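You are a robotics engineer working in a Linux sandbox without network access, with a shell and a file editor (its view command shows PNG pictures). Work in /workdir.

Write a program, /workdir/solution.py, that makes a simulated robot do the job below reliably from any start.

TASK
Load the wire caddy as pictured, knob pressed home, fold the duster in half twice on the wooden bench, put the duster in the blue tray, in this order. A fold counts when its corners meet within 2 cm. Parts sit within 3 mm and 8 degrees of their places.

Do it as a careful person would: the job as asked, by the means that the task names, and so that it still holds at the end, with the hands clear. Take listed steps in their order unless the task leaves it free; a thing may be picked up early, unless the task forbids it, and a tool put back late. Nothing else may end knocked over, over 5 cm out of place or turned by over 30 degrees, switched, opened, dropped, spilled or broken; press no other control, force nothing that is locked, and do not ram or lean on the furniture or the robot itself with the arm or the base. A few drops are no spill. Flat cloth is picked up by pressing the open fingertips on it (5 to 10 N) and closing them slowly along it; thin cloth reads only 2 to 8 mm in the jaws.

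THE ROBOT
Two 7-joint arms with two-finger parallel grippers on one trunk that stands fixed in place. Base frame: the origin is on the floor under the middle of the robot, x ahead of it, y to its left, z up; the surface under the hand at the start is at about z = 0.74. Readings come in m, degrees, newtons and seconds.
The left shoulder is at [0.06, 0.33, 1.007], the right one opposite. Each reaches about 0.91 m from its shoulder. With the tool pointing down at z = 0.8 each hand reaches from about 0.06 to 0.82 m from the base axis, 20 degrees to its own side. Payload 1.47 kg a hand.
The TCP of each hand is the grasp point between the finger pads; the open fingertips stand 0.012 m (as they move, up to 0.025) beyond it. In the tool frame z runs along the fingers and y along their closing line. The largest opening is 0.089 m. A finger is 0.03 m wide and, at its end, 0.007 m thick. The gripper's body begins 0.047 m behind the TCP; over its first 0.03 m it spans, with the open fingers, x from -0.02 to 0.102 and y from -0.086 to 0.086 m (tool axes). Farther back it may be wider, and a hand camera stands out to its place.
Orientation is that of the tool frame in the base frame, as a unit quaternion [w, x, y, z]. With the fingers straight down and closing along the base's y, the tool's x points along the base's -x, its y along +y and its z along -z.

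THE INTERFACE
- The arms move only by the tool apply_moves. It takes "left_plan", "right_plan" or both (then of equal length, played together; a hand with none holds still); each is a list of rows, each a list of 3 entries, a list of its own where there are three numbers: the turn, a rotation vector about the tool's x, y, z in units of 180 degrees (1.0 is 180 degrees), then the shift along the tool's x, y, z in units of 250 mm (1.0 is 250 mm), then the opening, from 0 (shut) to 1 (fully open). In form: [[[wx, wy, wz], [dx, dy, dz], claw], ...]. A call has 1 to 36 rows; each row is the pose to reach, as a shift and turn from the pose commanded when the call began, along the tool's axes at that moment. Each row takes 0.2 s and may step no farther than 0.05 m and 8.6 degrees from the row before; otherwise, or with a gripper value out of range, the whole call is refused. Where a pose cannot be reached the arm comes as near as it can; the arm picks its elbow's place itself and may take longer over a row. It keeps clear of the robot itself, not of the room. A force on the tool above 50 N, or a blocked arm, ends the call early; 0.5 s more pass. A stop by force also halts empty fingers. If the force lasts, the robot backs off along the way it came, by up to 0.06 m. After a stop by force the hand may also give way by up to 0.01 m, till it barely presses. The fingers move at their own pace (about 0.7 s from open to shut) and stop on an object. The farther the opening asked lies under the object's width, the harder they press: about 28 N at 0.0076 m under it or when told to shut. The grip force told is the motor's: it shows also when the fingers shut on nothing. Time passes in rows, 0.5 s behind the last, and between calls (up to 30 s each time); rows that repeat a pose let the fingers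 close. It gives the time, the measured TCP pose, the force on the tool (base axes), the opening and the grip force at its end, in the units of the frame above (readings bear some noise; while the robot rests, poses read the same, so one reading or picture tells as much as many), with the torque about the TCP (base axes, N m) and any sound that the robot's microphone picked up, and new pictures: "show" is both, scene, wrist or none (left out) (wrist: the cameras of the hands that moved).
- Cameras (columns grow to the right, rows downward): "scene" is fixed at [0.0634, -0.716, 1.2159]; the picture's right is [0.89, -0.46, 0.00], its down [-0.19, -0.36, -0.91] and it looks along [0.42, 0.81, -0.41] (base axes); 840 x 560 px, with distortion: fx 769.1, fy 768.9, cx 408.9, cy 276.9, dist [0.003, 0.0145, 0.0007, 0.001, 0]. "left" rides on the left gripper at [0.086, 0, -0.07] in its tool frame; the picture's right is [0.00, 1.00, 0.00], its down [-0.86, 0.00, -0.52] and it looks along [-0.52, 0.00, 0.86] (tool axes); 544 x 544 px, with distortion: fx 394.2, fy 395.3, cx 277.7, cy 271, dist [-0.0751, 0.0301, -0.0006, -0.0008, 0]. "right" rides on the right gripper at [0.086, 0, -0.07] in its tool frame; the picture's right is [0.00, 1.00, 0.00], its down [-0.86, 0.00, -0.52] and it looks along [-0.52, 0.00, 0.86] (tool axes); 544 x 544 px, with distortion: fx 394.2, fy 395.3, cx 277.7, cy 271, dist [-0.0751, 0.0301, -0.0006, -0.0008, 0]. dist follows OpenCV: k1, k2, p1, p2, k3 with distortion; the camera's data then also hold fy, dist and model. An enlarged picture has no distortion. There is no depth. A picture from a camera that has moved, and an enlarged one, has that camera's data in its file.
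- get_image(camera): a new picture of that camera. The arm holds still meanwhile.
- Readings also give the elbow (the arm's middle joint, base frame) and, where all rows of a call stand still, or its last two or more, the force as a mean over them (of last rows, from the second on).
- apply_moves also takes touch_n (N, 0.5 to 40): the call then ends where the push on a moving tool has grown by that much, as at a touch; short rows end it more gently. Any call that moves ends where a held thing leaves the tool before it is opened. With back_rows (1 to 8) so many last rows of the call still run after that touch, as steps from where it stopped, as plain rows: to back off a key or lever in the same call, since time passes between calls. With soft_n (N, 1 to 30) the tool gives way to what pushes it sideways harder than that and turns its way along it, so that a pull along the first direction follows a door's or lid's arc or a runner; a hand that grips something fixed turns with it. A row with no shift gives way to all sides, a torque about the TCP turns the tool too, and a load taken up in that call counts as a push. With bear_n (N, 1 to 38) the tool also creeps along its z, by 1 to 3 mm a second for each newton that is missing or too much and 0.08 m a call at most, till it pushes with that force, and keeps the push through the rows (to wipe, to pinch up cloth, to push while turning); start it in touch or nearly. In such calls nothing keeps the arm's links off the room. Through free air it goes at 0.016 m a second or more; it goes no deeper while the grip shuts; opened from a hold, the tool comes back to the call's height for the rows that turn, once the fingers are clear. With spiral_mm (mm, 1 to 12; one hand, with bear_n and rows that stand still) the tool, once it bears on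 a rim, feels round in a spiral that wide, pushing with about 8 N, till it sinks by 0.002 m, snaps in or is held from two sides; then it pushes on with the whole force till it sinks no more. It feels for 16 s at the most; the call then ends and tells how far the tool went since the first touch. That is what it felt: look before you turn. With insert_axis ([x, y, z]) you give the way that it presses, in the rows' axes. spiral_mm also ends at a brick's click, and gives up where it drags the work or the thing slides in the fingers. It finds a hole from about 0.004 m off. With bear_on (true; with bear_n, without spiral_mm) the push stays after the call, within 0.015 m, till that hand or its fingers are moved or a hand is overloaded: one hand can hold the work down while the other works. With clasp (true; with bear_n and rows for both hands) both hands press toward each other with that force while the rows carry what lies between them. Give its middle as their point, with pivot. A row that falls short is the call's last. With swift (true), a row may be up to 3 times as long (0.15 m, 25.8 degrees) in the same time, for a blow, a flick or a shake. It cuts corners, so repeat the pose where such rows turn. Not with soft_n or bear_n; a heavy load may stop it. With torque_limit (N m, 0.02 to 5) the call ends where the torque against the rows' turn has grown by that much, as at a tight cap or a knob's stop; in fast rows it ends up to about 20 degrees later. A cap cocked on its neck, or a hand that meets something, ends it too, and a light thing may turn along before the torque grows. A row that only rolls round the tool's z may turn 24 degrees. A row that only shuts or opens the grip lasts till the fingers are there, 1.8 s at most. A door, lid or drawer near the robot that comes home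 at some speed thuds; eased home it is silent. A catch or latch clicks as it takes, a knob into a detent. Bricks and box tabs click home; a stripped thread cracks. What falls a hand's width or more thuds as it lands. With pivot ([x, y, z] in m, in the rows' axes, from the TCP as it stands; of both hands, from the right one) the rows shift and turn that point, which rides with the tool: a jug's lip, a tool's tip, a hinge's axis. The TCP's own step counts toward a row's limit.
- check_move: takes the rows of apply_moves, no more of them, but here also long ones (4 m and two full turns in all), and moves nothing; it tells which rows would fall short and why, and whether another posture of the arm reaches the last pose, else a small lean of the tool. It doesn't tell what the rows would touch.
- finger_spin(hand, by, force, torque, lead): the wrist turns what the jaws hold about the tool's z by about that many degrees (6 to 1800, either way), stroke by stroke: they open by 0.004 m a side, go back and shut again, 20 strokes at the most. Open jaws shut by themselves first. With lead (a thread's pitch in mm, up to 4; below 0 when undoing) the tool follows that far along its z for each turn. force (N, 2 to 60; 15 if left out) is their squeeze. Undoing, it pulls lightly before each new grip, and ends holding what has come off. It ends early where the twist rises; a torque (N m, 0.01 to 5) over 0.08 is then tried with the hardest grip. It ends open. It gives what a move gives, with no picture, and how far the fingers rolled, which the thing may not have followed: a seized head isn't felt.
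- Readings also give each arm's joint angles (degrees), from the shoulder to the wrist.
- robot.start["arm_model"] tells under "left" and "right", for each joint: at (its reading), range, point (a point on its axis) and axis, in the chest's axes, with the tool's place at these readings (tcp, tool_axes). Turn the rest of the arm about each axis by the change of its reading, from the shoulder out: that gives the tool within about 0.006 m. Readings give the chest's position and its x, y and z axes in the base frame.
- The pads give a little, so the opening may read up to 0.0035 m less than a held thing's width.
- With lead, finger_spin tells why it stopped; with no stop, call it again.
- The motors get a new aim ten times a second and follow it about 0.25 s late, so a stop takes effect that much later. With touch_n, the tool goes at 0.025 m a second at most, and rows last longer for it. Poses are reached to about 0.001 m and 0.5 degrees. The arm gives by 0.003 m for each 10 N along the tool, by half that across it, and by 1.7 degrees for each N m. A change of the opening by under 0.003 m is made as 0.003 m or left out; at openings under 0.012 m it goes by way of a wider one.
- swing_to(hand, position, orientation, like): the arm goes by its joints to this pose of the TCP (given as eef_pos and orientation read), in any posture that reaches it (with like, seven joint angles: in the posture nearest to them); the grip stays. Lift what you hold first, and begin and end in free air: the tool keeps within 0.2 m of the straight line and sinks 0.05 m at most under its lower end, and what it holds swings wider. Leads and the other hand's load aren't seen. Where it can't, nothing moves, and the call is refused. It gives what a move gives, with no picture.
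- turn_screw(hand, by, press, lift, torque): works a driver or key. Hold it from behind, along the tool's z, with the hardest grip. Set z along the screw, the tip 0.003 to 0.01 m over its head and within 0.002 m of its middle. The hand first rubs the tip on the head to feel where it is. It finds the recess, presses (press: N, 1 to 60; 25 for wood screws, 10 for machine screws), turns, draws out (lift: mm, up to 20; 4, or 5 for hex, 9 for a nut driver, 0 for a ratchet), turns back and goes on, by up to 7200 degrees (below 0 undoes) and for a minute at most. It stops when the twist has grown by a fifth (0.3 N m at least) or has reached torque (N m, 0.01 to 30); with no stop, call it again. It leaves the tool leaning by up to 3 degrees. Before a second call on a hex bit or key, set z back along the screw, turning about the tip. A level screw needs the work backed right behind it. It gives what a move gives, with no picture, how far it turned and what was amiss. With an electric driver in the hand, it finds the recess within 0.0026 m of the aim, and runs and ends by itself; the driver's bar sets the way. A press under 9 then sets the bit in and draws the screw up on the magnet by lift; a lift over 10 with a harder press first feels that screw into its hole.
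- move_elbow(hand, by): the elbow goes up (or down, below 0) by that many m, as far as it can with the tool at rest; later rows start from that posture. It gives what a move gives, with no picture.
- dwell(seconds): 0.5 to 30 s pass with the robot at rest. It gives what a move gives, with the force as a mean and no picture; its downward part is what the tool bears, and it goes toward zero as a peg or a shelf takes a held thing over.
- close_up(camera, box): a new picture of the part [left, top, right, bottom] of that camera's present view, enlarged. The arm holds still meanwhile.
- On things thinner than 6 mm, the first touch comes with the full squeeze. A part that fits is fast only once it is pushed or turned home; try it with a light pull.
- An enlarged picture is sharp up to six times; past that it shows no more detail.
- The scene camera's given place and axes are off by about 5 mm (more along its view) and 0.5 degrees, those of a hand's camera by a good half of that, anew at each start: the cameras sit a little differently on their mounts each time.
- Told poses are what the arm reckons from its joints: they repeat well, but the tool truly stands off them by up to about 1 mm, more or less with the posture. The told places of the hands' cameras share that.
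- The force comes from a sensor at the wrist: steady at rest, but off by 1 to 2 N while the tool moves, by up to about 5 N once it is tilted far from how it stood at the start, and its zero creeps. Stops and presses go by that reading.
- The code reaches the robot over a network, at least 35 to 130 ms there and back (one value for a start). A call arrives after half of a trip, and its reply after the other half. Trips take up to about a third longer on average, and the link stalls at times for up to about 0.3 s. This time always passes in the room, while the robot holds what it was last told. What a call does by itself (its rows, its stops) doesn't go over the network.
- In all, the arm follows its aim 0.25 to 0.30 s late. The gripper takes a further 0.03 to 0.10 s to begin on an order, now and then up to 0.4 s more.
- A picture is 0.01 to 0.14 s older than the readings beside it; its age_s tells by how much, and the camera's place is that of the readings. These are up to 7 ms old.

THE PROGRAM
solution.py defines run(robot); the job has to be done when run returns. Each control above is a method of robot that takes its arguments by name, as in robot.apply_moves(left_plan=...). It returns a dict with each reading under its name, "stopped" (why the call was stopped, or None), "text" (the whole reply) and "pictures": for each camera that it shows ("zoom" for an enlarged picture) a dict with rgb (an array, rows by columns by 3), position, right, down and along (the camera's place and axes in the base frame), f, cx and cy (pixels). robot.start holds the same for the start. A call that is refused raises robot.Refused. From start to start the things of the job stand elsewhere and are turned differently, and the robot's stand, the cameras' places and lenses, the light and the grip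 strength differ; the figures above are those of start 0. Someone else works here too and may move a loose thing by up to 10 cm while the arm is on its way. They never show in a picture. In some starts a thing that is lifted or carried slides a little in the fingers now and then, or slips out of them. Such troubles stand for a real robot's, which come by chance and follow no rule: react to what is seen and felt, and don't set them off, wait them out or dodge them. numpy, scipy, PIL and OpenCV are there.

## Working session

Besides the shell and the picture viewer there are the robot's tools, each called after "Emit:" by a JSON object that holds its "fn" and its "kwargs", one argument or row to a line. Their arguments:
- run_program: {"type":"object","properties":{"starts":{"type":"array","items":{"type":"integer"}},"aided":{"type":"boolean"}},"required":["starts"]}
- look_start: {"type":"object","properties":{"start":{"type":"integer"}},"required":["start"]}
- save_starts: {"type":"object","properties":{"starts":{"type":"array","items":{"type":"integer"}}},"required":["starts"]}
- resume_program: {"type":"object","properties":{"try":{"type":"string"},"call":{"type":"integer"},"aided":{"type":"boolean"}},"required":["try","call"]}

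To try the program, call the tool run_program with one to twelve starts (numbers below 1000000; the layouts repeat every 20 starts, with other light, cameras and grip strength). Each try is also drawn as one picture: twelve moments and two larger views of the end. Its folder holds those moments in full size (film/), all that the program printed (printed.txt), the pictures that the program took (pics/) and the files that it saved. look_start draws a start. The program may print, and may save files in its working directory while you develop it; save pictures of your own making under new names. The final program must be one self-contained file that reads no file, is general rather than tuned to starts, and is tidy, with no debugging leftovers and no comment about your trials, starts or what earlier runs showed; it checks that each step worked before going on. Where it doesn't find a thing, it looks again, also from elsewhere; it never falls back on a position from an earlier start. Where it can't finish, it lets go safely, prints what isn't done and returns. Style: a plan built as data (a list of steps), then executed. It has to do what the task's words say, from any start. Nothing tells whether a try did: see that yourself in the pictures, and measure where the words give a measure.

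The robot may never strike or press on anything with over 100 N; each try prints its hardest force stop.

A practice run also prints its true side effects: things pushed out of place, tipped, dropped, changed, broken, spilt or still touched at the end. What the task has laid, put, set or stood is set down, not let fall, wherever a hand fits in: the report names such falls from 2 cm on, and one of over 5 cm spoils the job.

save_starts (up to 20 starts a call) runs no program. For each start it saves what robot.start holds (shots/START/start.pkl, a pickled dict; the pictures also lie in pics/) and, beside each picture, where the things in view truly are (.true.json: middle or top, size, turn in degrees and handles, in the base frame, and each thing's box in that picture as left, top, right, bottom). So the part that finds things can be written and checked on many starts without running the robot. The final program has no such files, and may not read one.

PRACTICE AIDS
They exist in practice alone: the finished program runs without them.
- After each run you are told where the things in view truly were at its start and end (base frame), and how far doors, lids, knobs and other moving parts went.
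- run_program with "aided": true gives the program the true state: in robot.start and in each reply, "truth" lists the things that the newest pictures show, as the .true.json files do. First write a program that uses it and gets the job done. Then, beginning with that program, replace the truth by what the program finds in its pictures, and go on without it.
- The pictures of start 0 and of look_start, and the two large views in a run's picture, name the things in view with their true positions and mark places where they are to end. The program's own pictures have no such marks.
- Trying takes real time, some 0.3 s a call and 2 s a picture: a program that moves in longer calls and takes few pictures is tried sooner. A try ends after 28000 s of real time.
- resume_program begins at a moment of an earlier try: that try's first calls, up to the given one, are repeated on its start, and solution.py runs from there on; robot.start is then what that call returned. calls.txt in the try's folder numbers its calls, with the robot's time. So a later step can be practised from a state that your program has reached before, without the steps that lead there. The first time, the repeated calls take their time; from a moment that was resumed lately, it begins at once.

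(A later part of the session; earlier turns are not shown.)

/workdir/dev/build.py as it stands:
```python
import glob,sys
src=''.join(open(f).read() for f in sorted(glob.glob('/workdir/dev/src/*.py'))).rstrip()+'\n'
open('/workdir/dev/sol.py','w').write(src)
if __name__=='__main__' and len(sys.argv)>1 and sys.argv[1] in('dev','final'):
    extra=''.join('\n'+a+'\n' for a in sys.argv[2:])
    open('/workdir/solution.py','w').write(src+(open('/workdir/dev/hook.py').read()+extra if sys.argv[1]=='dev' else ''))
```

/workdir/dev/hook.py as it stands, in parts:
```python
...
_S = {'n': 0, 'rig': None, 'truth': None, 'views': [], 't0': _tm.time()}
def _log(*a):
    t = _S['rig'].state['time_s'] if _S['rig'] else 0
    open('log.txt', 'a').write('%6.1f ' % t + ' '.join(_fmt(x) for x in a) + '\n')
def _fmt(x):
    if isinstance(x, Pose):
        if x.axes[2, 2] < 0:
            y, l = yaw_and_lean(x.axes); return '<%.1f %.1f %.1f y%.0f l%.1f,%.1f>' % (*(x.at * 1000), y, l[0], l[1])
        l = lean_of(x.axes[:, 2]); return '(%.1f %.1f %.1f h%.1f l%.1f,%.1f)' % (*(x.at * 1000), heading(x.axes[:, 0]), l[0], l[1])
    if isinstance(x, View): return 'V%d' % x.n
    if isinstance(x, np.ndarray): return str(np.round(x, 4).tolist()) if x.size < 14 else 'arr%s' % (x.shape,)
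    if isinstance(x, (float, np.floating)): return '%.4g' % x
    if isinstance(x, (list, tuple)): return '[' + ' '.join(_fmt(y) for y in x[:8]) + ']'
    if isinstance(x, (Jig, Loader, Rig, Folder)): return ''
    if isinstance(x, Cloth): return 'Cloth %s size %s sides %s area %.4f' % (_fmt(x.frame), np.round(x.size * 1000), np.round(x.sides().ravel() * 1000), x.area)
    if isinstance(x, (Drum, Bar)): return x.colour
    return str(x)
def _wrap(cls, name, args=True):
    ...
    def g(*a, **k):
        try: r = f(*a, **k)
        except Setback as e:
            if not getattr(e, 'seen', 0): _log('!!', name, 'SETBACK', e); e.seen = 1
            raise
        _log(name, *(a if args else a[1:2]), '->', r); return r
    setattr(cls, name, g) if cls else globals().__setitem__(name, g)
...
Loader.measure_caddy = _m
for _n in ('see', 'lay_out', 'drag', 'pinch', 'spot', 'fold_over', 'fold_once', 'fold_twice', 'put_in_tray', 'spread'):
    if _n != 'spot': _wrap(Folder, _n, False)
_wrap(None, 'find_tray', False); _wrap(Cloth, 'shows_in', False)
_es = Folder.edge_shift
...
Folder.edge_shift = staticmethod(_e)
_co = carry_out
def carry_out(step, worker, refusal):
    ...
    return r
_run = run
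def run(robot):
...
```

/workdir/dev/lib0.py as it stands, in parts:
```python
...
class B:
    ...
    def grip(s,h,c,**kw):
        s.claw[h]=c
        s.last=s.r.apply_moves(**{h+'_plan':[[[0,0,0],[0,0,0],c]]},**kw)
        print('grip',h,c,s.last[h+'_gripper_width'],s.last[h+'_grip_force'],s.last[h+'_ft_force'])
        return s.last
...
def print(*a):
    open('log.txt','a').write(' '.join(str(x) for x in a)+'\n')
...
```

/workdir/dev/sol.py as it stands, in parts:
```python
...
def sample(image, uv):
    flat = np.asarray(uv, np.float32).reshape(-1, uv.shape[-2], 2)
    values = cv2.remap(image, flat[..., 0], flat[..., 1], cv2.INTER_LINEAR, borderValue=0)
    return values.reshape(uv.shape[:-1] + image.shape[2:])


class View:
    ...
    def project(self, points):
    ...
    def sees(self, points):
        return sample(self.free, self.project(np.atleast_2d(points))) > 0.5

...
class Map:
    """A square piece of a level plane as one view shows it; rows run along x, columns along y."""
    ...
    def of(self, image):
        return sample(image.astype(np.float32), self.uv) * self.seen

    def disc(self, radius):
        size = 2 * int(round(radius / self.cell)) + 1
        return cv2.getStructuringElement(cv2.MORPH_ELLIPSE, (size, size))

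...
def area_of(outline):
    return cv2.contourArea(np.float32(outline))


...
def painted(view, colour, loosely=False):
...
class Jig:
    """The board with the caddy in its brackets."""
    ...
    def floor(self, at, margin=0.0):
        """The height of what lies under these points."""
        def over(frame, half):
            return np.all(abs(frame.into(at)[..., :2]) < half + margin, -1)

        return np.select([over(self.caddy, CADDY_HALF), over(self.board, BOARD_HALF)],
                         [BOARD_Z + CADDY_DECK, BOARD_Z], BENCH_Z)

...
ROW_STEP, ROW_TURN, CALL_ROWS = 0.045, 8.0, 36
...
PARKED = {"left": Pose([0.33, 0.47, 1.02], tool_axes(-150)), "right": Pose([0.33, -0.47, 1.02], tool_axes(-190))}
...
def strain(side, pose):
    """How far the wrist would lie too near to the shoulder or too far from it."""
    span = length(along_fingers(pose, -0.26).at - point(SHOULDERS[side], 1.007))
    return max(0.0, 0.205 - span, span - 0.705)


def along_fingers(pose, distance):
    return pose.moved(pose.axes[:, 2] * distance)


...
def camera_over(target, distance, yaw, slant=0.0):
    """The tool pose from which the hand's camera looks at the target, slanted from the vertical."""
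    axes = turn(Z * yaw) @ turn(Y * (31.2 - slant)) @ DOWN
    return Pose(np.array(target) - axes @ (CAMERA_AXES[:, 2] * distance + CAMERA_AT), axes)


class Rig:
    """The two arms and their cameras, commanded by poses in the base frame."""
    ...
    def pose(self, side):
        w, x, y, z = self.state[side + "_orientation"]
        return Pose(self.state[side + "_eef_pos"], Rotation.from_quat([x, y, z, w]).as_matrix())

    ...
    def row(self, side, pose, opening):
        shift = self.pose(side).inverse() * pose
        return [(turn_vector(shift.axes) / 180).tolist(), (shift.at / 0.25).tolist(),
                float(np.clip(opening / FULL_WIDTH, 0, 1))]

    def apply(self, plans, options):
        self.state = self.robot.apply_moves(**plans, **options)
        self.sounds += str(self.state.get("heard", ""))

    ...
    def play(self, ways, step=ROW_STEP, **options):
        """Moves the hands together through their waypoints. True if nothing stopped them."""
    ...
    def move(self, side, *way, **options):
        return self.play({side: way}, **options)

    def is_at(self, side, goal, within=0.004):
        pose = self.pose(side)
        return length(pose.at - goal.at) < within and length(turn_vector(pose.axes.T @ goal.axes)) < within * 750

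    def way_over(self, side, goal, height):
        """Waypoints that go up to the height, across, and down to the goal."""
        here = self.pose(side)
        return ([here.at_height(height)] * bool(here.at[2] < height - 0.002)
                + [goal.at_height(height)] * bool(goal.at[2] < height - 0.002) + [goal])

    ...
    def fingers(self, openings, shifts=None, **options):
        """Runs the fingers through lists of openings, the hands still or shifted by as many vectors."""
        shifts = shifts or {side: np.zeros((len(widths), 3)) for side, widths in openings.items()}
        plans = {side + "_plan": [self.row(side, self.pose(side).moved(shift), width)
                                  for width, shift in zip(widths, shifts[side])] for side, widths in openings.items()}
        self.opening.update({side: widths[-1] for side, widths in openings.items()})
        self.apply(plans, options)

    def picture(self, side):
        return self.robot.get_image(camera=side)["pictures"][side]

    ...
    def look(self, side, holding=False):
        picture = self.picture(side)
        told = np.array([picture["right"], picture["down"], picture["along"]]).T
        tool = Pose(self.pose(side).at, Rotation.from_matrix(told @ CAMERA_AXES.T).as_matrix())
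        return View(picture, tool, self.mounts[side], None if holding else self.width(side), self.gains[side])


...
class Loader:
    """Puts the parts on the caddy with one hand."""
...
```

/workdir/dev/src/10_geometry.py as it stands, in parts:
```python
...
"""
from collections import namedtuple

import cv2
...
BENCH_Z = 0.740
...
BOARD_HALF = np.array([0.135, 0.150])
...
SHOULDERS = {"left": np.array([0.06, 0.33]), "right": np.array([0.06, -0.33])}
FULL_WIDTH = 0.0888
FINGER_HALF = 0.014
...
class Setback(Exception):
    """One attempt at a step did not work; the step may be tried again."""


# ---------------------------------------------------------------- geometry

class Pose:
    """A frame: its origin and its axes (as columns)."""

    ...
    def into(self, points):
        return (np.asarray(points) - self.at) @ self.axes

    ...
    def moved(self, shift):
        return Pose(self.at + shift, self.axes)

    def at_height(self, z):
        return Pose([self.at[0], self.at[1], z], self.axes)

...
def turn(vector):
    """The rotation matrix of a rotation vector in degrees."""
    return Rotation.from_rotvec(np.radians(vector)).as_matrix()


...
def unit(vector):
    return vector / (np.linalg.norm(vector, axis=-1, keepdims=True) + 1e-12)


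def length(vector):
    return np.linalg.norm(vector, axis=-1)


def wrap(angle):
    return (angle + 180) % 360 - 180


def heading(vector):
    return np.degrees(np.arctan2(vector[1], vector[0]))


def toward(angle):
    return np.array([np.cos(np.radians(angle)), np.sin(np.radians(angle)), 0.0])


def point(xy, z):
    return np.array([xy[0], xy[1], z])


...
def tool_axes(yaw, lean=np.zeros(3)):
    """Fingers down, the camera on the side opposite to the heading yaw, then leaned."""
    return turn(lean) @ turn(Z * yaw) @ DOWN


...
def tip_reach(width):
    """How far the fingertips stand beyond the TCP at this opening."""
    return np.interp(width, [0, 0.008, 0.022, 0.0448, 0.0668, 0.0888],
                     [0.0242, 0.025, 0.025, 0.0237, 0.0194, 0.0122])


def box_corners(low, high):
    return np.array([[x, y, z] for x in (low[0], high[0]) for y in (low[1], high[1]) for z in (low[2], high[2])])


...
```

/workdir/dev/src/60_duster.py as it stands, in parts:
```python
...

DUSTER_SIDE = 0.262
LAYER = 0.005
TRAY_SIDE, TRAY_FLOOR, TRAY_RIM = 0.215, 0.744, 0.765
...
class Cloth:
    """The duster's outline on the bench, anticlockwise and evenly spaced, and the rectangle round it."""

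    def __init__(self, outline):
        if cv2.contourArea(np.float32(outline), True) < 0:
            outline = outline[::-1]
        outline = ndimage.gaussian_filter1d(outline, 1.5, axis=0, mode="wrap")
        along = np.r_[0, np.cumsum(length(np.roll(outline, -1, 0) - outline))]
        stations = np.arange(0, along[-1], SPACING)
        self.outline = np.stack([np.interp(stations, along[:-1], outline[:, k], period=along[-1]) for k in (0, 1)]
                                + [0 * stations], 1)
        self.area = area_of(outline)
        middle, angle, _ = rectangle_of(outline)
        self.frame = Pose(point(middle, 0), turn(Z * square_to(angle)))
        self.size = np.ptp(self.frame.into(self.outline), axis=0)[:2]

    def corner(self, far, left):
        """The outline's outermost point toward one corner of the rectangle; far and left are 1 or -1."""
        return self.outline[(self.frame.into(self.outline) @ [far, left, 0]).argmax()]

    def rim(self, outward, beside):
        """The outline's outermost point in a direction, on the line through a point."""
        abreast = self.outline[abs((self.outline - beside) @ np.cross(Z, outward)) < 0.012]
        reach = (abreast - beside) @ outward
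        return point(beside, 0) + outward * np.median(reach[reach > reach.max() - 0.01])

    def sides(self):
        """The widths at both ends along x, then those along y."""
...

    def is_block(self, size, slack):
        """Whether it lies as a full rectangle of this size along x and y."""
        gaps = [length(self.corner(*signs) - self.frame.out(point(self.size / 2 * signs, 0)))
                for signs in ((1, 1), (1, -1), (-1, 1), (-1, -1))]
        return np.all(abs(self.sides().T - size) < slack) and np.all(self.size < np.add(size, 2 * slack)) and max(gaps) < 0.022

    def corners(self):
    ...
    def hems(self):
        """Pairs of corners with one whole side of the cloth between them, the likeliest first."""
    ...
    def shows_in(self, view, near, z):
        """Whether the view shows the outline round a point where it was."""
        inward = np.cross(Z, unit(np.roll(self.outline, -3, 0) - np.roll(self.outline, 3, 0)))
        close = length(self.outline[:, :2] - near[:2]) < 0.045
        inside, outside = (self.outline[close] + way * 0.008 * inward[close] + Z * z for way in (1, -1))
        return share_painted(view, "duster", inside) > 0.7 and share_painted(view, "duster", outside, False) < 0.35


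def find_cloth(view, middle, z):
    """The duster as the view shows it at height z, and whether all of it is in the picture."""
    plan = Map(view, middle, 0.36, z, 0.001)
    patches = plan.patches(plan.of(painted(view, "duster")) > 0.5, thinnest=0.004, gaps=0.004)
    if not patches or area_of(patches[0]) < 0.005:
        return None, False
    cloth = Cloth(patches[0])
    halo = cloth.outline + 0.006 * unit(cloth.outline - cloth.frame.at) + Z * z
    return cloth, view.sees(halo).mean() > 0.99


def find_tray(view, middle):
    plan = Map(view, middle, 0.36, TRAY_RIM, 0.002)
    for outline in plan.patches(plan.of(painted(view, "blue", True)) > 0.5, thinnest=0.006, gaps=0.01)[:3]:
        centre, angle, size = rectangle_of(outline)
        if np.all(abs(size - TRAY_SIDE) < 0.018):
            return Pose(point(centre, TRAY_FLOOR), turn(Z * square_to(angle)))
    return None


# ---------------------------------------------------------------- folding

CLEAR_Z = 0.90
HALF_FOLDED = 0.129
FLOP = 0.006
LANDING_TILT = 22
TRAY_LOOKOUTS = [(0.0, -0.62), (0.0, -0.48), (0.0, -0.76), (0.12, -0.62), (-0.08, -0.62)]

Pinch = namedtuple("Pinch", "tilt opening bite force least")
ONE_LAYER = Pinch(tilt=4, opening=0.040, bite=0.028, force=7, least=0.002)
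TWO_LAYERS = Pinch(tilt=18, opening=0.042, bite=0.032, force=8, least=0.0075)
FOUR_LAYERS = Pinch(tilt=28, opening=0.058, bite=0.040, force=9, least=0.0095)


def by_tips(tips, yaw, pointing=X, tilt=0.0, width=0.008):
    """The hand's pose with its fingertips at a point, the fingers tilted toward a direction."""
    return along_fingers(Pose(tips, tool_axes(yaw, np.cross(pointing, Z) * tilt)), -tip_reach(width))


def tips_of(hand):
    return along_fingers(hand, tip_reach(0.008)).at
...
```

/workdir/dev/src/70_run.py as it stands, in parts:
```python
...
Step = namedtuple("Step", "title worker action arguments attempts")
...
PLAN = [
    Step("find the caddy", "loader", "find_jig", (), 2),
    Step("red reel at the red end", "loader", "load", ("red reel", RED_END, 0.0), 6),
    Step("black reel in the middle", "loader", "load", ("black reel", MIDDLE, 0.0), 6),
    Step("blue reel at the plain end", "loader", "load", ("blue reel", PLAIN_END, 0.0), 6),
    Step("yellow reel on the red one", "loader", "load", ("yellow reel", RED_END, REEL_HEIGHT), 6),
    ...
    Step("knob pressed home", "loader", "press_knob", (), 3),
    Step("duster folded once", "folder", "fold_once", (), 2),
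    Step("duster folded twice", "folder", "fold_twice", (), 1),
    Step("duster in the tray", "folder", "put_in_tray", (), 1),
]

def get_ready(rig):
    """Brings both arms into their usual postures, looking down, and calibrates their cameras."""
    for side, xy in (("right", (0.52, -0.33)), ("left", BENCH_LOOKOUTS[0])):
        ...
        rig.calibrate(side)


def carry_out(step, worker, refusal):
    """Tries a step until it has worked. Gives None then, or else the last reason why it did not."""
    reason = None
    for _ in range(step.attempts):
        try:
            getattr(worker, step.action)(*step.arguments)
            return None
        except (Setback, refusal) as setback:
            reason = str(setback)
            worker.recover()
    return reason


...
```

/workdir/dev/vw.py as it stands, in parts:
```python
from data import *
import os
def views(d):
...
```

Emit:
{"fn": "resume_program", "kwargs": {
  "try": "012_start22",
  "call": 68,
  "aided": true
}}

```text
start 22: the program ran to its end; ended at 190 s after 32 calls; force stops 0; side effects: none; picture: runs/013_start22/film.png
truly, at the start (base frame, m): wire reel middle [0.493, 0.552, 0.763], turned 86.0 degrees; wire reel middle [0.492, 0.314, 0.763], turned -177.0 degrees; wire reel middle [0.428, 0.529, 0.763], turned -90.0 degrees; wire reel middle [0.508, 0.445, 0.763], turned -90.0 degrees; wire reel middle [0.383, 0.305, 0.76], turned 54.0 degrees; wire reel middle [0.433, 0.409, 0.763], turned 26.0 degrees; top bar middle [0.569, 0.467, 0.758], turned -90.0 degrees; knob middle [0.564, 0.361, 0.759], turned -54.0 degrees; duster middle [0.56, 0.151, 0.758], its own corners [[0.5, 0.165, 0.743], [0.542, 0.083, 0.743], [0.653, 0.069, 0.743], [0.581, 0.3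, 0.746]], 44% lying open; wooden bench top [0.745, 0.165, 0.74], turned -90.0 degrees; blue tray top [0.508, -0.215, 0.744], turned -90.0 degrees; wire caddy board middle [0.54, 0.445, 0.748], turned -90.0 degrees; wire caddy middle [0.645, 0.445, 0.793], turned -90.0 degrees; red plug middle [0.619, 0.626, 0.746], turned -1.0 degrees; red plug middle [0.661, 0.626, 0.746], turned -179.0 degrees; black plug middle [0.694, 0.626, 0.746], turned -1.0 degrees
truly, at the end (base frame, m): wire reel middle [0.493, 0.552, 0.763], turned 86.0 degrees; wire reel middle [0.492, 0.314, 0.763], turned -177.0 degrees; wire reel middle [0.428, 0.529, 0.763], turned -90.0 degrees; wire reel middle [0.508, 0.445, 0.763], turned -90.0 degrees; wire reel middle [0.383, 0.305, 0.76], turned 54.0 degrees; wire reel middle [0.433, 0.409, 0.763], turned 26.0 degrees; top bar middle [0.569, 0.467, 0.758], turned -90.0 degrees; knob middle [0.564, 0.361, 0.759], turned -54.0 degrees; duster middle [0.463, 0.055, 0.753], its own corners [[0.399, -0.002, 0.76], [0.413, -0.001, 0.743], [0.403, -0.015, 0.743], [0.403, -0.018, 0.756]], 26% lying open; wooden bench top [0.745, 0.165, 0.74], turned -90.0 degrees; blue tray top [0.508, -0.215, 0.744], turned -90.0 degrees; blue tray middle [0.508, -0.215, 0.752], turned -90.0 degrees
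('left', -1, 0.04, 0.018, 0.008, 42)
before [[361, -10, 762], [365, -24, 743], [358, -21, 749], [359, -23, 759]] spread 24 2d 15 0.27 0.775
t0 18 w0 51 F [-0.4  0.5  3.4] [0.2 0.8 1.5] [-0.6  1.4  4.2] w 12.0
hang w11.6 [[357, 4, 827], [373, 56, 762], [361, 25, 790], [357, 4, 804]] spread 85 2d 54 0.14 0.913
('right', 1, 0.035, 0.016, 0.008, 42)
before [[393, 7, 761], [403, 11, 743], [392, 0, 748], [393, -7, 758]] spread 25 2d 21 0.25 0.783
t0 18 w0 45 F [-0.9 -0.6  0.5] [-0.7 -1.1  0.4] [-0.1  0.2  2.8] w 9.2
hang w9.2 [[400, 57, 914], [409, 56, 884], [403, 40, 889], [400, 41, 916]] spread 36 2d 17 0.12 0.916
end [[399, -2, 760], [413, -1, 743], [403, -15, 743], [403, -18, 756]] spread 24 2d 20 0.26 0.775
```

```bash
cd /workdir/dev; python3 vw.py 013_start22 0.6
```

```text
(no output)
```

View /workdir/tmp/a.png

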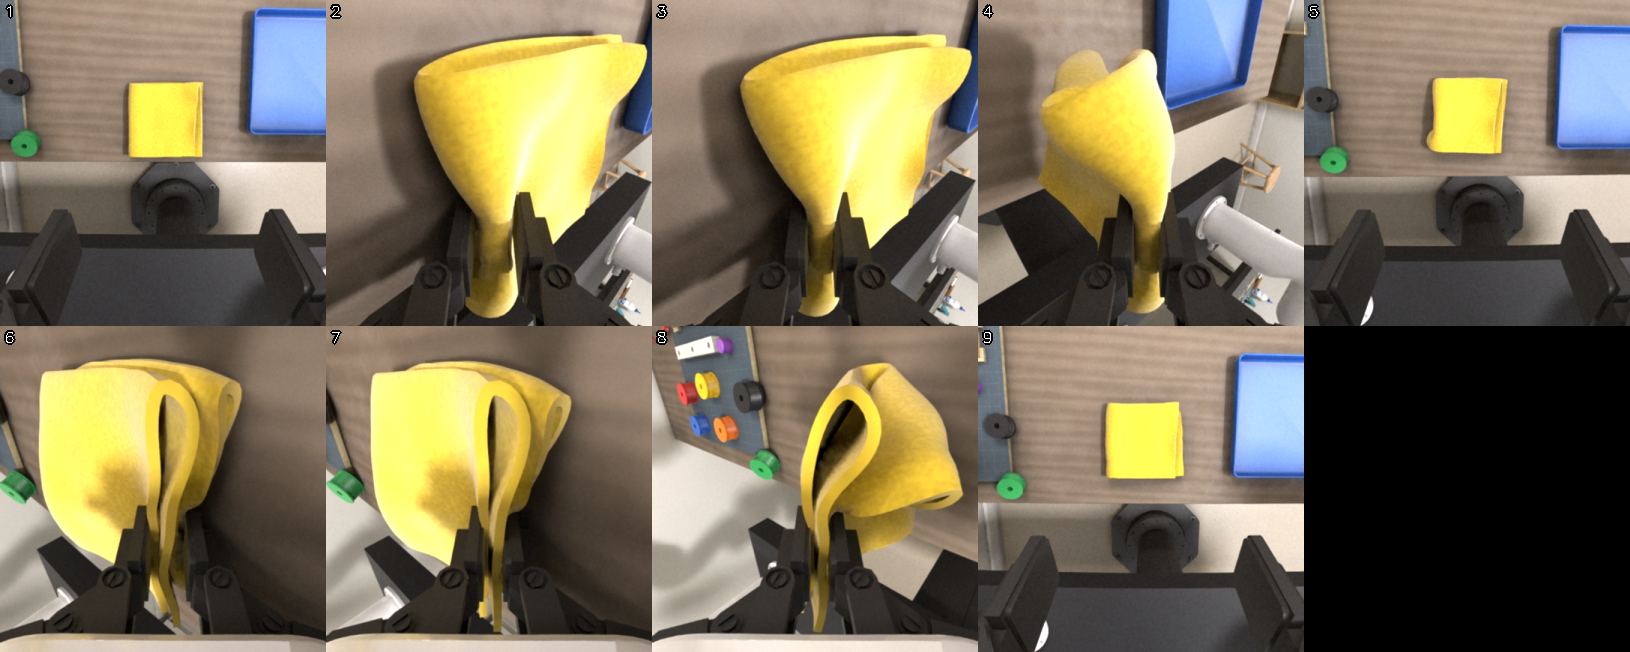

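```bash
cd /workdir/dev; python3 - <<'E'
s=open('src/60_duster.py').read()
head,rest=s.split('def find_cloth(')
head=head.replace('DUSTER_SIDE = 0.262\n','DUSTER_SIDE = 0.266\nFLAT, HALF, QUARTER = (0.269, 0.269), (0.138, 0.270), (0.138, 0.141)\n')
head=head.replace('''    def __init__(self, outline):
        if cv2''','''    def __init__(self, outline, creased):
        self.creased = creased
        if cv2''')
head=head.replace('''    def is_block(self, size, slack):
        """Whether it lies as a full rectangle of this size along x and y."""''','''    def is_block(self, size, slack=0.012):
        """Whether it lies as a full, smooth rectangle of this size along x and y."""''')
head=head.replace('''        return np.all(abs(self.sides().T - size) < slack) and np.all(self.size < np.add(size, 2 * slack)) and max(gaps) < 0.022
''','''        return (np.all(abs(self.sides().T - size) < slack) and np.all(self.size < np.add(size, 2 * slack))
                and max(gaps) < 0.022 and self.creased < 0.03)
''')
new='''def find_cloth(view, middle, z):
    """The duster as the view shows it at height z, and whether all of it is in the picture."""
    plan = Map(view, middle, 0.36, z, 0.001)
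    patches = plan.patches(plan.of(painted(view, "duster")) > 0.5, thinnest=0.004, gaps=0.004)
    if not patches or area_of(patches[0]) < 0.005:
        return None, False
    inside = cv2.fillPoly(np.zeros(plan.seen.shape, np.uint8), [np.int32((patches[0] - plan.origin)[:, ::-1] / 0.001)], 1)
    inside = cv2.erode(inside, plan.disc(0.024)) > 0
    shade = plan.of(np.log(view.rgb[..., 1] + 15))
    creases = cv2.morphologyEx(shade, cv2.MORPH_BLACKHAT, plan.disc(0.006)) > 0.12
    cloth = Cloth(patches[0], (creases & inside).sum() / max(inside.sum(), 1))
    halo = cloth.outline + 0.006 * unit(cloth.outline - cloth.frame.at) + Z * z
    return cloth, view.sees(halo).mean() > 0.99


def find_tray(view, middle, jig):
    """The tray's frame, on its floor; the fingers and the duster may hide a part of it."""
    plan = Map(view, middle, 0.36, TRAY_RIM, 0.003)
    blue = plan.of(painted(view, "blue", True)) * (jig.floor(plan.points, 0.02) == BENCH_Z)
    hidden = cv2.dilate(plan.of(painted(view, "duster", True) | (view.value < 45)), plan.disc(0.006))
    other = plan.seen * (1 - blue) * (1 - hidden)
    offsets = np.stack(np.meshgrid(*[np.arange(-56, 57) * plan.cell] * 2, [0], indexing="ij"), -1)[:, :, 0]
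    best, best_merit = None, 0.2
    for angle in range(-44, 45, 2):
        square = np.clip((TRAY_SIDE / 2 - abs(offsets @ turn(Z * angle)).max(-1)) / plan.cell + 0.5, 0, 1)
        merit = cv2.filter2D(blue - 3 * other, -1, square / square.sum(), borderType=cv2.BORDER_CONSTANT)
        merit -= 0.1 * length(plan.points[..., :2] - middle[:2])
        if merit.max() > best_merit:
            best_merit = merit.max()
            best = Pose(point(plan.points.reshape(-1, 3)[merit.argmax()], TRAY_FLOOR), turn(Z * angle))
    return best


# ---------------------------------------------------------------- folding

CLEAR_Z = 0.90
LANDING_TILTS = (22, 18, 14, 10, 6)
SCOOP_BITE, SCOOP_HEIGHT, SCOOP_TILT = 0.044, 0.016, 42
PACKET_WIDTH = 0.0078
TRAY_LOOKOUTS = [(-0.04, -0.64), (0.0, -0.48), (0.0, -0.76), (0.12, -0.62)]

Pinch = namedtuple("Pinch", "layers tilt opening bite overhang force least")
ONE_LAYER = Pinch(layers=1, tilt=4, opening=0.040, bite=0.028, overhang=0.0385, force=7, least=0.002)
TWO_LAYERS = Pinch(layers=2, tilt=18, opening=0.042, bite=0.032, overhang=0.029, force=8, least=0.0078)


def by_tips(tips, yaw, pointing=X, tilt=0.0, width=0.008):
    """The hand's pose with its fingertips at a point, the fingers tilted toward a direction."""
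    return along_fingers(Pose(tips, tool_axes(yaw, np.cross(pointing, Z) * tilt)), -tip_reach(width))


def tips_of(hand):
    return along_fingers(hand, tip_reach(0.008)).at


def pinch_pose(edge, inward, yaw, pinch):
    """The inner finger over the cloth, the outer one just over the bench beyond its edge."""
    cos, sin = np.cos(np.radians(pinch.tilt)), np.sin(np.radians(pinch.tilt))
    height = BENCH_Z + max(0.003 + (0.007 + pinch.opening / 2) * sin, LAYER + 0.002)
    return by_tips(point(edge + inward * (pinch.bite - pinch.opening / 2 * cos), height),
                   yaw, inward, pinch.tilt, pinch.opening)


def scoop_stages(edge, inward, yaw):
    """Poses and openings by which one finger pins a stack while the other slides under its edge."""
    for tilt in 1 / np.linspace(1 / 15, 1 / SCOOP_TILT, 12):
        cos, sin = np.cos(np.radians(tilt)), np.sin(np.radians(tilt))
        width = SCOOP_HEIGHT / sin - 0.007
        tips = point(edge + inward * (SCOOP_BITE - width / 2 * cos), BENCH_Z + SCOOP_HEIGHT - width / 2 * sin)
        yield by_tips(tips, yaw, inward, tilt, width), width


class Folder:
    """Spreads the duster, folds it and lays it in the tray."""

    def __init__(self, rig, loader):
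        self.rig, self.loader = rig, loader
        self.tray, self.last_seen = None, None

    # ---- looking

    def park(self, *sides):
        for side in sides:
            if not self.rig.is_at(side, PARKED[side], 0.03):
                self.rig.move(side, *self.rig.way_over(side, PARKED[side], CLEAR_Z + 0.04))

    def look_down(self, side, xy):
        """A view from straight above a point, the other hand out of the way."""
        rig, lookout = self.rig, camera_over(point(xy, BENCH_Z) - X * 0.08, 0.46, -180, 10)
        self.park(*set(SHOULDERS) - {side})
        if not rig.is_at(side, lookout, 0.07):
            rig.opening[side] = FULL_WIDTH
            rig.move(side, *rig.way_over(side, lookout, CLEAR_Z))
        return rig.look(side)

    def see_tray(self):
        jig = self.loader.jig
        known = [] if self.tray is None else [self.tray.at[:2]]
        for xy in known + [jig.board.at[:2] + offset for offset in TRAY_LOOKOUTS]:
            view = self.look_down("right", xy)
            self.tray = find_tray(view, xy, jig)
            if self.tray is not None:
                return view
        raise Setback("the tray is not in sight")

    def spot(self):
        """The middle of the free bench between the board, the tray, the leaflet and the front edge."""
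        board = self.loader.jig.board.at
        left, right = board[1] - BOARD_HALF[0], self.tray.at[1] + 0.54 * TRAY_SIDE
        return np.array([board[0] - 0.022, max((left + right) / 2, left - 0.21), 0])

    def see(self, layers=1):
        """The duster's whole outline."""
        if self.tray is None:
            self.see_tray()
        xy = self.spot() if self.last_seen is None else self.last_seen
        others = [self.spot() + Y * shift for shift in (0.0, -0.3, 0.25)]
        for _ in range(6):
            view = self.look_down("left" if xy[1] > -0.12 else "right", xy)
            cloth, whole = find_cloth(view, xy, BENCH_Z + layers * LAYER)
            if cloth is None and not others:
                break
            if whole or cloth is not None and length(cloth.frame.at[:2] - xy[:2]) < 0.02:
                self.last_seen = cloth.frame.at
                return cloth
            xy = others.pop(0) if cloth is None else cloth.frame.at
        raise Setback("the duster is not in sight")

    # ---- handling

    def carry(self, ways, step=0.03):
        if not self.rig.play(ways, step):
            raise Setback(f"the hands were stopped ({self.rig.state['stopped']})")

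    def holding(self, sides, least=ONE_LAYER.least):
        if min(self.rig.width(side) for side in sides) < least:
            raise Setback("the duster is not in the fingers")

    def come_down(self, cloth, hands, opening, layers, force):
        """Brings the open hands to their poses at the duster's edge, after a last look at it."""
        rig = self.rig
        self.park(*set(SHOULDERS) - set(hands))
        hovers = {side: hand.moved(Z * 0.06) for side, hand in hands.items()}
        rig.opening.update({side: opening for side in hands})
        self.carry({side: [rig.pose(side).at_height(max(CLEAR_Z, rig.pose(side).at[2])), hover.at_height(CLEAR_Z), hover]
                    for side, hover in hovers.items()}, ROW_STEP)
        if not all(rig.is_at(side, hover, 0.005) for side, hover in hovers.items()):
            self.carry({side: [hover] for side, hover in hovers.items()})
        for side, hover in hovers.items():
            if not rig.is_at(side, hover, 0.008):
                raise Setback(f"the {side} hand does not reach the duster")
            if not cloth.shows_in(rig.look(side), tips_of(hover), BENCH_Z + layers * LAYER):
                raise Setback("the duster is no longer where it was")
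        self.carry({side: [hand.moved(Z * 0.025)] for side, hand in hands.items()}, 0.02)
        rig.play({side: [hand] for side, hand in hands.items()}, 0.005, touch_n=force)

    def pinch(self, cloth, hands, inwards, pinch):
        """Takes the duster's edge with the hands at these poses, keeping each inner finger in its place."""
        self.come_down(cloth, hands, pinch.opening, pinch.layers, pinch.force)
        widths = [pinch.opening] * 2 + list(np.linspace(pinch.opening, 0, 8)[1:]) + [0] * 2
        creep = {side: [inwards[side] * (pinch.opening - max(width, pinch.layers * LAYER)) / 2 for width in widths]
                 for side in hands}
        self.rig.fingers({side: widths for side in hands}, creep, bear_n=pinch.force)
        self.holding(hands, pinch.least)

    def release(self, sides, opening=0.036):
        """Opens the fingers and draws them out along their length."""
        rig = self.rig
        rig.fingers({side: [0.6 * opening, opening, opening] for side in sides})
        outs = {side: along_fingers(rig.pose(side), -0.05) for side in sides}
        rig.play({side: [along_fingers(out, 0.025), out, out.at_height(max(CLEAR_Z, out.at[2]))]
                  for side, out in outs.items()}, 0.02)

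    def recover(self):
        """After a setback: lowers what the hands still hold onto the bench, and lets go."""
        rig = self.rig
        shut = [side for side in SHOULDERS if rig.opening[side] == 0]
        if any(rig.width(side) > ONE_LAYER.least for side in shut):
            rig.play({side: [rig.pose(side).at_height(min(rig.pose(side).at[2], BENCH_Z + 0.055))] for side in shut}, 0.02)
        if shut:
            self.release(shut)

    # ---- spreading

    def corner_pinch(self, side, corner, hem, chord):
        """The pose to take a corner by the hem that leaves it, and the direction into the cloth there."""
        other = corner.behind if hem is corner.ahead else corner.ahead
        angle = heading(chord) + np.clip(wrap(heading(hem) - heading(chord)), -30, 30)
        middle = heading(corner.at[:2] - SHOULDERS[side]) - 180
        angle = middle + np.clip(wrap(angle - middle), -160, 160)
        inward = toward(angle + 90) * np.sign(toward(angle + 90) @ (other - hem * (other @ hem)))
        return pinch_pose(corner.at + hem * 0.024, inward, angle, ONE_LAYER), inward

    def can_pinch(self, side, hand):
        jig = self.loader.jig
        tips = hand.out(box_corners((-FINGER_HALF, -0.03, 0), (FINGER_HALF, 0.03, 0)))
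        return strain(side, hand.moved(Z * 0.06)) == 0 and jig.floor(tips).max() == BENCH_Z

    def lay_out(self, cloth, grips):
        """Lifts the duster by two corners till it hangs free, and draws it out flat on the bench."""
        self.pinch(cloth, {side: grip[0] for side, grip in grips.items()},
                   {side: grip[1] for side, grip in grips.items()}, ONE_LAYER)
        spot, hang = self.spot(), 0.230

        def stretched(x, height):
            return {side: by_tips(spot + [x, way * 0.104, BENCH_Z + height], -180 + way * 90)
                    for side, way in (("left", 1), ("right", -1))}

        near = -0.121
        lifted = {side: self.rig.pose(side).moved(Z * 0.08) for side in grips}
        stages = [lifted, stretched(-0.02, hang + 0.045), stretched(near, hang + 0.02)]
        self.carry({side: [stage[side] for stage in stages] for side in grips})
        self.holding(grips)
        stages = [stretched(near, hang), stretched(near + hang - 0.02, 0.03), stretched(near + hang, 0.012)]
        self.carry({side: [stage[side] for stage in stages] for side in grips}, 0.016)
        self.last_seen = spot
        self.release(grips)

    def drag(self, cloth, corner, goal):
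        """Draws the duster along the bench by one corner, with whichever hand can take it."""
        for side in sorted(SHOULDERS, key=lambda side: length(corner.at[:2] - SHOULDERS[side])):
            for hem in (corner.ahead, corner.behind):
                hand, inward = self.corner_pinch(side, corner, hem, hem)
                if self.can_pinch(side, hand):
                    self.pinch(cloth, {side: hand}, {side: inward}, ONE_LAYER)
                    start = self.rig.pose(side)
                    end = start.moved((goal - corner.at) * [1, 1, 0])
                    self.carry({side: [start.moved(Z * 0.012), end.moved(Z * 0.012), end.moved(Z * 0.004)]}, 0.02)
                    self.last_seen = self.spot()
                    self.release([side])
                    return True
        return False

    def spread(self):
        """Gets the duster to lie flat."""
        for _ in range(6):
            cloth = self.see()
            if cloth.is_block(FLAT):
                return
            for _, first, second in cloth.hems()[:1]:
                ends = sorted([(first, first.ahead, second.at - first.at), (second, second.behind, first.at - second.at)],
                              key=lambda end: end[0].at[1])
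                grips = {side: self.corner_pinch(side, *end) for side, end in zip(("right", "left"), ends)}
                if all(self.can_pinch(side, grip[0]) for side, grip in grips.items()):
                    self.lay_out(cloth, grips)
                else:
                    self.drag(cloth, ends[0][0], self.spot() + [0.08, -0.14, 0])
        raise Setback("the duster does not lie flat")

    # ---- folding

    def fold_over(self, cloth, edges, yaws, way, pinch):
        """Takes the duster at points of one edge and lays that edge on the opposite one."""
        rig = self.rig
        goals = {side: cloth.rim(way, edge) for side, edge in edges.items()}
        self.pinch(cloth, {side: pinch_pose(edge, way, yaws[side], pinch) for side, edge in edges.items()},
                   {side: way for side in edges}, pinch)
        starts = {side: tips_of(rig.pose(side)) for side in edges}

        def arc(side, shares, landing):
            end = point(goals[side] - way * pinch.overhang, BENCH_Z + pinch.layers * LAYER + 0.012)
            return [by_tips(starts[side] + (end - starts[side]) * (1 - np.cos(np.pi * share)) / 2
                            + Z * 0.08 * np.sin(np.pi * share), yaws[side], way,
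                            pinch.tilt - share * (pinch.tilt + landing)) for share in shares]

        tilts = {side: min(LANDING_TILTS, key=lambda tilt: strain(side, along_fingers(arc(side, [1], tilt)[0], -0.05)))
                 for side in edges}
        self.carry({side: arc(side, np.arange(1, 13) / 16, tilts[side]) for side in edges})
        self.holding(edges)
        for side in edges:
            goals[side] += way * self.edge_shift(rig.look(side), goals[side], way, pinch.layers)
        self.carry({side: arc(side, np.arange(13, 17) / 16, tilts[side]) for side in edges}, 0.01)
        self.release(edges)

    @staticmethod
    def edge_shift(view, expected, way, layers):
        """How far the lying edge is beyond where it was expected."""
        across, along = np.arange(-0.05, 0.051, 0.005), np.arange(-0.03, 0.0301, 0.0005)
        points = point(expected, BENCH_Z + layers * LAYER) + across[:, None, None] * np.cross(Z, way) + along[:, None] * way
        uv = view.project(points)
        cloth = sample(np.float32(painted(view, "duster")), uv) > 0.5
        clear = (sample(view.free, uv) > 0.5).all(1) & cloth[:, :6].all(1) & ~cloth[:, -6:].any(1)
        return np.median(along[0] + cloth[clear].sum(1) * 0.0005) if clear.sum() > 2 else 0.0

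    def fold_once(self):
        """Lays the far edge on the near one, with both hands."""
        cloth = self.see()
        if not cloth.is_block(FLAT):
            raise Undone("the duster does not lie flat")
        ahead, left = cloth.frame.axes[:, 0], cloth.frame.axes[:, 1]
        edges = {"left": cloth.rim(ahead, cloth.corner(1, 1) - left * 0.03),
                 "right": cloth.rim(ahead, cloth.corner(1, -1) + left * 0.03)}
        self.fold_over(cloth, edges, {"left": heading(-left), "right": heading(left)}, -ahead, ONE_LAYER)

    def fold_twice(self):
        """Lays the left end on the right one."""
        cloth = self.see(2)
        if not cloth.is_block(HALF):
            raise Undone("the first fold is not even")
        ahead, left = cloth.frame.axes[:, 0], cloth.frame.axes[:, 1]
        edge = cloth.rim(left, cloth.frame.at - ahead * 0.008)
        self.fold_over(cloth, {"left": edge}, {"left": heading(-ahead)}, -left, TWO_LAYERS)

    # ---- putting away

    def scoop_up(self, cloth):
        """Takes the folded duster by its open side, all layers together, and lifts it."""
        rig, (ahead, left, _) = self.rig, cloth.frame.axes.T
        stages = list(scoop_stages(cloth.rim(-left, cloth.frame.at - ahead * 0.012), left, heading(-ahead)))
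        self.come_down(cloth, {"right": stages[0][0]}, stages[0][1], 3, 12)
        rig.apply({"right_plan": [rig.row("right", *stage) for stage in stages[1:]]}, {})
        rig.fingers({"right": [0.008, 0, 0]})
        self.holding(["right"], PACKET_WIDTH)
        start = rig.pose("right")
        self.carry({"right": [start.moved(left * 0.03 + Z * 0.07), start.moved(left * 0.04 + Z * 0.14)]}, 0.025)

    def over_tray(self, y, height):
        return by_tips(self.tray.out([-0.012, y, height]), heading(-self.tray.axes[:, 0]), self.tray.axes[:, 1], 36)

    def put_in_tray(self):
        """Carries the folded duster over the tray and draws it out on the tray's floor."""
        rig, cloth = self.rig, self.see(3)
        if not cloth.is_block(QUARTER):
            raise Undone("the second fold is not even")
        self.see_tray()
        self.scoop_up(cloth)
        for _ in range(3):
            self.carry({"right": [self.over_tray(0.06, 0.15)]}, 0.025)
            self.holding(["right"], PACKET_WIDTH - 0.001)
            expected = self.tray
            self.tray = find_tray(rig.look("right"), expected.at, self.loader.jig) or expected
            if length(self.tray.at - expected.at) < 0.012:
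                self.tray = expected
                break
        self.carry({"right": [self.over_tray(0.06, 0.10), self.over_tray(-0.02, 0.025), self.over_tray(-0.033, 0.014)]},
                   0.012)
        self.last_seen = self.tray.at
        upper = rig.pose("right").axes[:, 1] * np.sign(rig.pose("right").axes[2, 1])
        rig.fingers({"right": [0.016, 0.024, 0.030]}, {"right": [upper * shift for shift in (0.002, 0.006, 0.009)]})
        self.release(["right"], 0.030)

    def check_tray(self):
        cloth = find_cloth(self.see_tray(), self.tray.at, TRAY_FLOOR + 3 * LAYER)[0]
        if cloth is None or abs(self.tray.into(cloth.outline)[:, :2]).max() > TRAY_SIDE / 2:
            raise Undone("the duster does not lie in the tray")
        if not cloth.is_block(QUARTER):
            raise Undone("the duster has not stayed folded")
        self.park(*SHOULDERS)


'''
open('src/60_duster.py','w').write(head+new)
g=open('src/10_geometry.py').read()
g=g.replace('''may be tried again."""

''','''may be tried again."""


class Undone(Setback):
    """What the step before should have left is not there; that step has to be done again."""

''')
open('src/10_geometry.py','w').write(g)
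r=open('src/70_run.py').read()
r=r.replace('''    Step("duster folded once", "folder", "fold_once", (), 2),
    Step("duster folded twice", "folder", "fold_twice", (), 1),
    Step("duster in the tray", "folder", "put_in_tray", (), 1),
''','''    Step("duster spread flat", "folder", "spread", (), 6),
    Step("duster folded once", "folder", "fold_once", (), 9),
    Step("duster folded twice", "folder", "fold_twice", (), 7),
    Step("duster in the tray", "folder", "put_in_tray", (), 5),
    Step("duster seen folded in the tray, hands clear", "folder", "check_tray", (), 3),
''')
r=r[:r.index('def carry_out')]+'''def attempt(step, worker, refusal):
    """Tries a step once. Gives None if it has worked, or else what went wrong, with the hands free again."""
    try:
        getattr(worker, step.action)(*step.arguments)
        return None
    except (Setback, refusal) as setback:
        with suppress(Setback, refusal):
            worker.recover()
        return setback


def run(robot):
    rig = Rig(robot)
    get_ready(rig)
    loader = Loader(rig)
    workers = {"loader": loader, "folder": Folder(rig, loader)}
    index, setbacks = 0, Counter()
    while index < len(PLAN):
        step = PLAN[index]
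        setback = attempt(step, workers[step.worker], robot.Refused)
        if setback is None:
            index += 1
            continue
        setbacks[step] += 1
        index -= isinstance(setback, Undone)
        if setbacks[step] >= step.attempts:
            print(f"Stopped, because {setback}. Not done: " + "; ".join(rest.title for rest in PLAN[index:]) + ".")
            return
    print("The caddy is loaded, and the duster lies folded in the tray.")
'''
open('src/70_run.py','w').write(r)
g=open('src/10_geometry.py').read().replace('from collections import namedtuple\n','from collections import Counter, namedtuple\nfrom contextlib import suppress\n')
open('src/10_geometry.py','w').write(g)
h=open('hook.py').read()
h=h[:h.index('_co = carry_out')]+'''_co = attempt
def attempt(step, worker, refusal):
    _S['cloth'] = step.worker != 'loader'
    _log('=== STEP', step.title, 'real %.0f' % (_tm.time() - _S['t0']))
    r = _co(step, worker, refusal)
    if r: _log('!! FAILED', repr(r))
    return r
'''+h[h.index('_run = run'):]
h=h.replace("area %.4f' % (_fmt(x.frame), np.round(x.size * 1000), np.round(x.sides().ravel() * 1000), x.area)","area %.4f cr %.3f' % (_fmt(x.frame), np.round(x.size * 1000), np.round(x.sides().ravel() * 1000), x.area, x.creased)")
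h=h.replace("_wrap(None, 'find_tray', False);","_wrap(None, 'find_tray', False); _wrap(Cloth, 'is_block', True);")
h=h.replace("for _n in ('see', 'lay_out', 'drag', 'pinch', 'spot', 'fold_over', 'fold_once', 'fold_twice', 'put_in_tray', 'spread'):","for _n in ('see', 'lay_out', 'drag', 'come_down', 'pinch', 'fold_over', 'fold_once', 'fold_twice', 'put_in_tray', 'spread', 'scoop_up', 'check_tray'):")
h=h.replace("        _log(name, *(a if args else a[1:2]), '->', r); return r","        _log(name, *(a if args else [x for x in a[1:2] if not isinstance(x, Cloth)]), '->', r); return r")
open('hook.py','w').write(h)
E
cat > t10.py <<'E'
from vw import *
import time
def jig(run):
    import re
    c=re.findall(r'caddy \(([-\d.]+) ([-\d.]+) ([-\d.]+) h([-\d.]+)',open(glob.glob('/workdir/runs/'+run)[0]+'/log.txt').read())[-1]
    return Jig(Pose(np.array([float(x) for x in c[:3]])/1000,turn(Z*float(c[3]))))
if __name__=='__main__':
  for run,jr in (('012_start20',)*2,('012_start22',)*2,('012_start35',)*2,('013_start22','012_start22')):
    V=views(run); J=jig(jr); tr=None
    for n in V.ns:
        v=V[n]; T=[t for t in v.truth if t['name']=='blue tray']
        if T:
            t0=time.time(); c=np.array(T[0].get('centre',T[0].get('top'))); r=find_tray(v,c+[.02,.02,0],J)
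            print(run,n,'tray',None if r is None else (np.round((r.at-c)[:2]*1000),round(heading(r.axes[:,0]))),T[0]['yaw'],'%.1fs'%(time.time()-t0))
        if v.camera.at[2]>1.1 and n>5 or run[:3]=='013' and n in(1,5,9):
            c,w=find_cloth(v,v.camera.at,.75)
            if c is not None and w: print(run,n,'cloth',np.round(c.size*1000),'creased %.3f'%c.creased)
E
python3 t10.py
```

```text
012_start20 3 tray None -88.0 0.7s
012_start20 4 tray None -88.0 0.5s
012_start20 5 tray None -88.0 0.6s
012_start20 6 tray (array([-1.,  2.]), 2) -88.0 0.6s
012_start20 7 tray (array([-1., 11.]), 2) -88.0 0.7s
012_start20 7 cloth [190. 241.] creased 0.086
012_start20 8 tray None -88.0 0.6s
012_start20 9 tray (array([-1., 11.]), 2) -88.0 0.5s
012_start20 9 cloth [171. 255.] creased 0.063
012_start20 10 tray (array([-1., 11.]), 2) -88.0 0.5s
012_start20 10 cloth [172. 256.] creased 0.062
012_start20 11 tray None -88.0 0.7s
012_start20 12 tray None -88.0 0.7s
012_start20 13 tray (array([-1.,  8.]), 2) -88.0 0.7s
012_start20 13 cloth [270. 271.] creased 0.000
012_start20 14 tray None -88.0 0.6s
012_start20 15 tray None -88.0 0.7s
012_start20 16 tray None -88.0 0.7s
012_start20 17 tray None -88.0 0.7s
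012_start20 18 tray (array([-1.,  8.]), 2) -88.0 0.7s
012_start20 18 cloth [140. 274.] creased 0.000
012_start20 19 tray (array([-1., 11.]), 2) -88.0 0.7s
012_start20 19 cloth [140. 274.] creased 0.000
012_start20 20 tray None -88.0 0.6s
012_start22 3 tray None -90.0 0.7s
012_start22 4 tray None -90.0 0.7s
012_start22 5 tray None -90.0 0.6s
012_start22 6 tray (array([ 2., -1.]), 0) -90.0 0.7s
012_start22 7 tray (array([-4.,  8.]), -2) -90.0 0.7s
012_start22 7 cloth [187. 240.] creased 0.099
012_start22 8 tray None -90.0 0.7s
012_start22 9 tray None -90.0 0.6s
012_start22 9 cloth [162. 254.] creased 0.088
012_start22 10 tray None -90.0 0.5s
012_start22 11 tray None -90.0 0.5s
012_start22 12 tray (array([-4.,  8.]), -2) -90.0 0.4s
012_start22 12 cloth [270. 270.] creased 0.000
012_start22 13 tray None -90.0 0.4s
012_start22 14 tray None -90.0 0.5s
012_start22 15 tray None -90.0 0.6s
012_start22 16 tray None -90.0 0.5s
012_start22 17 tray (array([-4.,  8.]), -2) -90.0 0.4s
012_start22 17 cloth [139. 274.] creased 0.000
012_start22 18 tray (array([-4.,  8.]), -2) -90.0 0.6s
012_start22 18 cloth [138. 274.] creased 0.000
012_start22 19 tray None -90.0 0.4s
012_start22 20 tray None -90.0 0.4s
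012_start22 21 tray (array([-4.,  8.]), -2) -90.0 0.4s
012_start22 21 cloth [139. 140.] creased 0.000
012_start22 22 tray (array([-4.,  5.]), -2) -90.0 0.6s
012_start22 22 cloth [139. 141.] creased 0.000
012_start22 23 tray (array([ 2., -1.]), 0) -90.0 0.6s
012_start22 24 tray None -90.0 0.7s
012_start35 3 tray None -82.0 0.5s
012_start35 4 tray None -82.0 0.4s
012_start35 5 tray None -82.0 0.4s
012_start35 6 tray (array([2., 2.]), 8) -82.0 0.4s
012_start35 7 tray (array([2., 5.]), 8) -82.0 0.5s
012_start35 7 cloth [192. 241.] creased 0.097
012_start35 8 tray None -82.0 0.5s
012_start35 9 tray None -82.0 0.5s
012_start35 10 tray (array([2., 8.]), 8) -82.0 0.5s
012_start35 10 cloth [271. 269.] creased 0.000
012_start35 11 tray None -82.0 0.7s
012_start35 12 tray None -82.0 0.7s
012_start35 13 tray (array([2., 8.]), 8) -82.0 0.6s
012_start35 13 cloth [271. 270.] creased 0.000
012_start35 14 tray None -82.0 0.6s
012_start35 15 tray None -82.0 0.6s
012_start35 16 tray None -82.0 0.6s
012_start35 17 tray None -82.0 0.6s
012_start35 18 tray (array([-1.,  8.]), 6) -82.0 0.6s
012_start35 18 cloth [140. 275.] creased 0.000
012_start35 19 tray (array([2., 5.]), 8) -82.0 0.7s
012_start35 19 cloth [139. 274.] creased 0.000
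012_start35 20 tray None -82.0 0.5s
013_start22 1 tray (array([-1.,  5.]), 2) -90.0 0.5s
013_start22 1 cloth [139. 141.] creased 0.000
013_start22 2 tray None -90.0 0.4s
013_start22 3 tray None -90.0 0.4s
013_start22 4 tray (array([2., 5.]), 0) -90.0 0.4s
013_start22 5 tray (array([-4.,  5.]), -2) -90.0 0.4s
013_start22 5 cloth [140. 145.] creased 0.000
013_start22 6 tray None -90.0 0.5s
013_start22 7 tray None -90.0 0.5s
013_start22 8 tray None -90.0 0.6s
013_start22 9 tray (array([-1.,  5.]), 2) -90.0 0.6s
013_start22 9 cloth [141. 147.] creased 0.000
```

```bash
cd /workdir/dev; sed -i 's/self.creased < 0.03/self.creased < 0.015/' src/60_duster.py; python3 build.py dev
```

```text
(no output)
```

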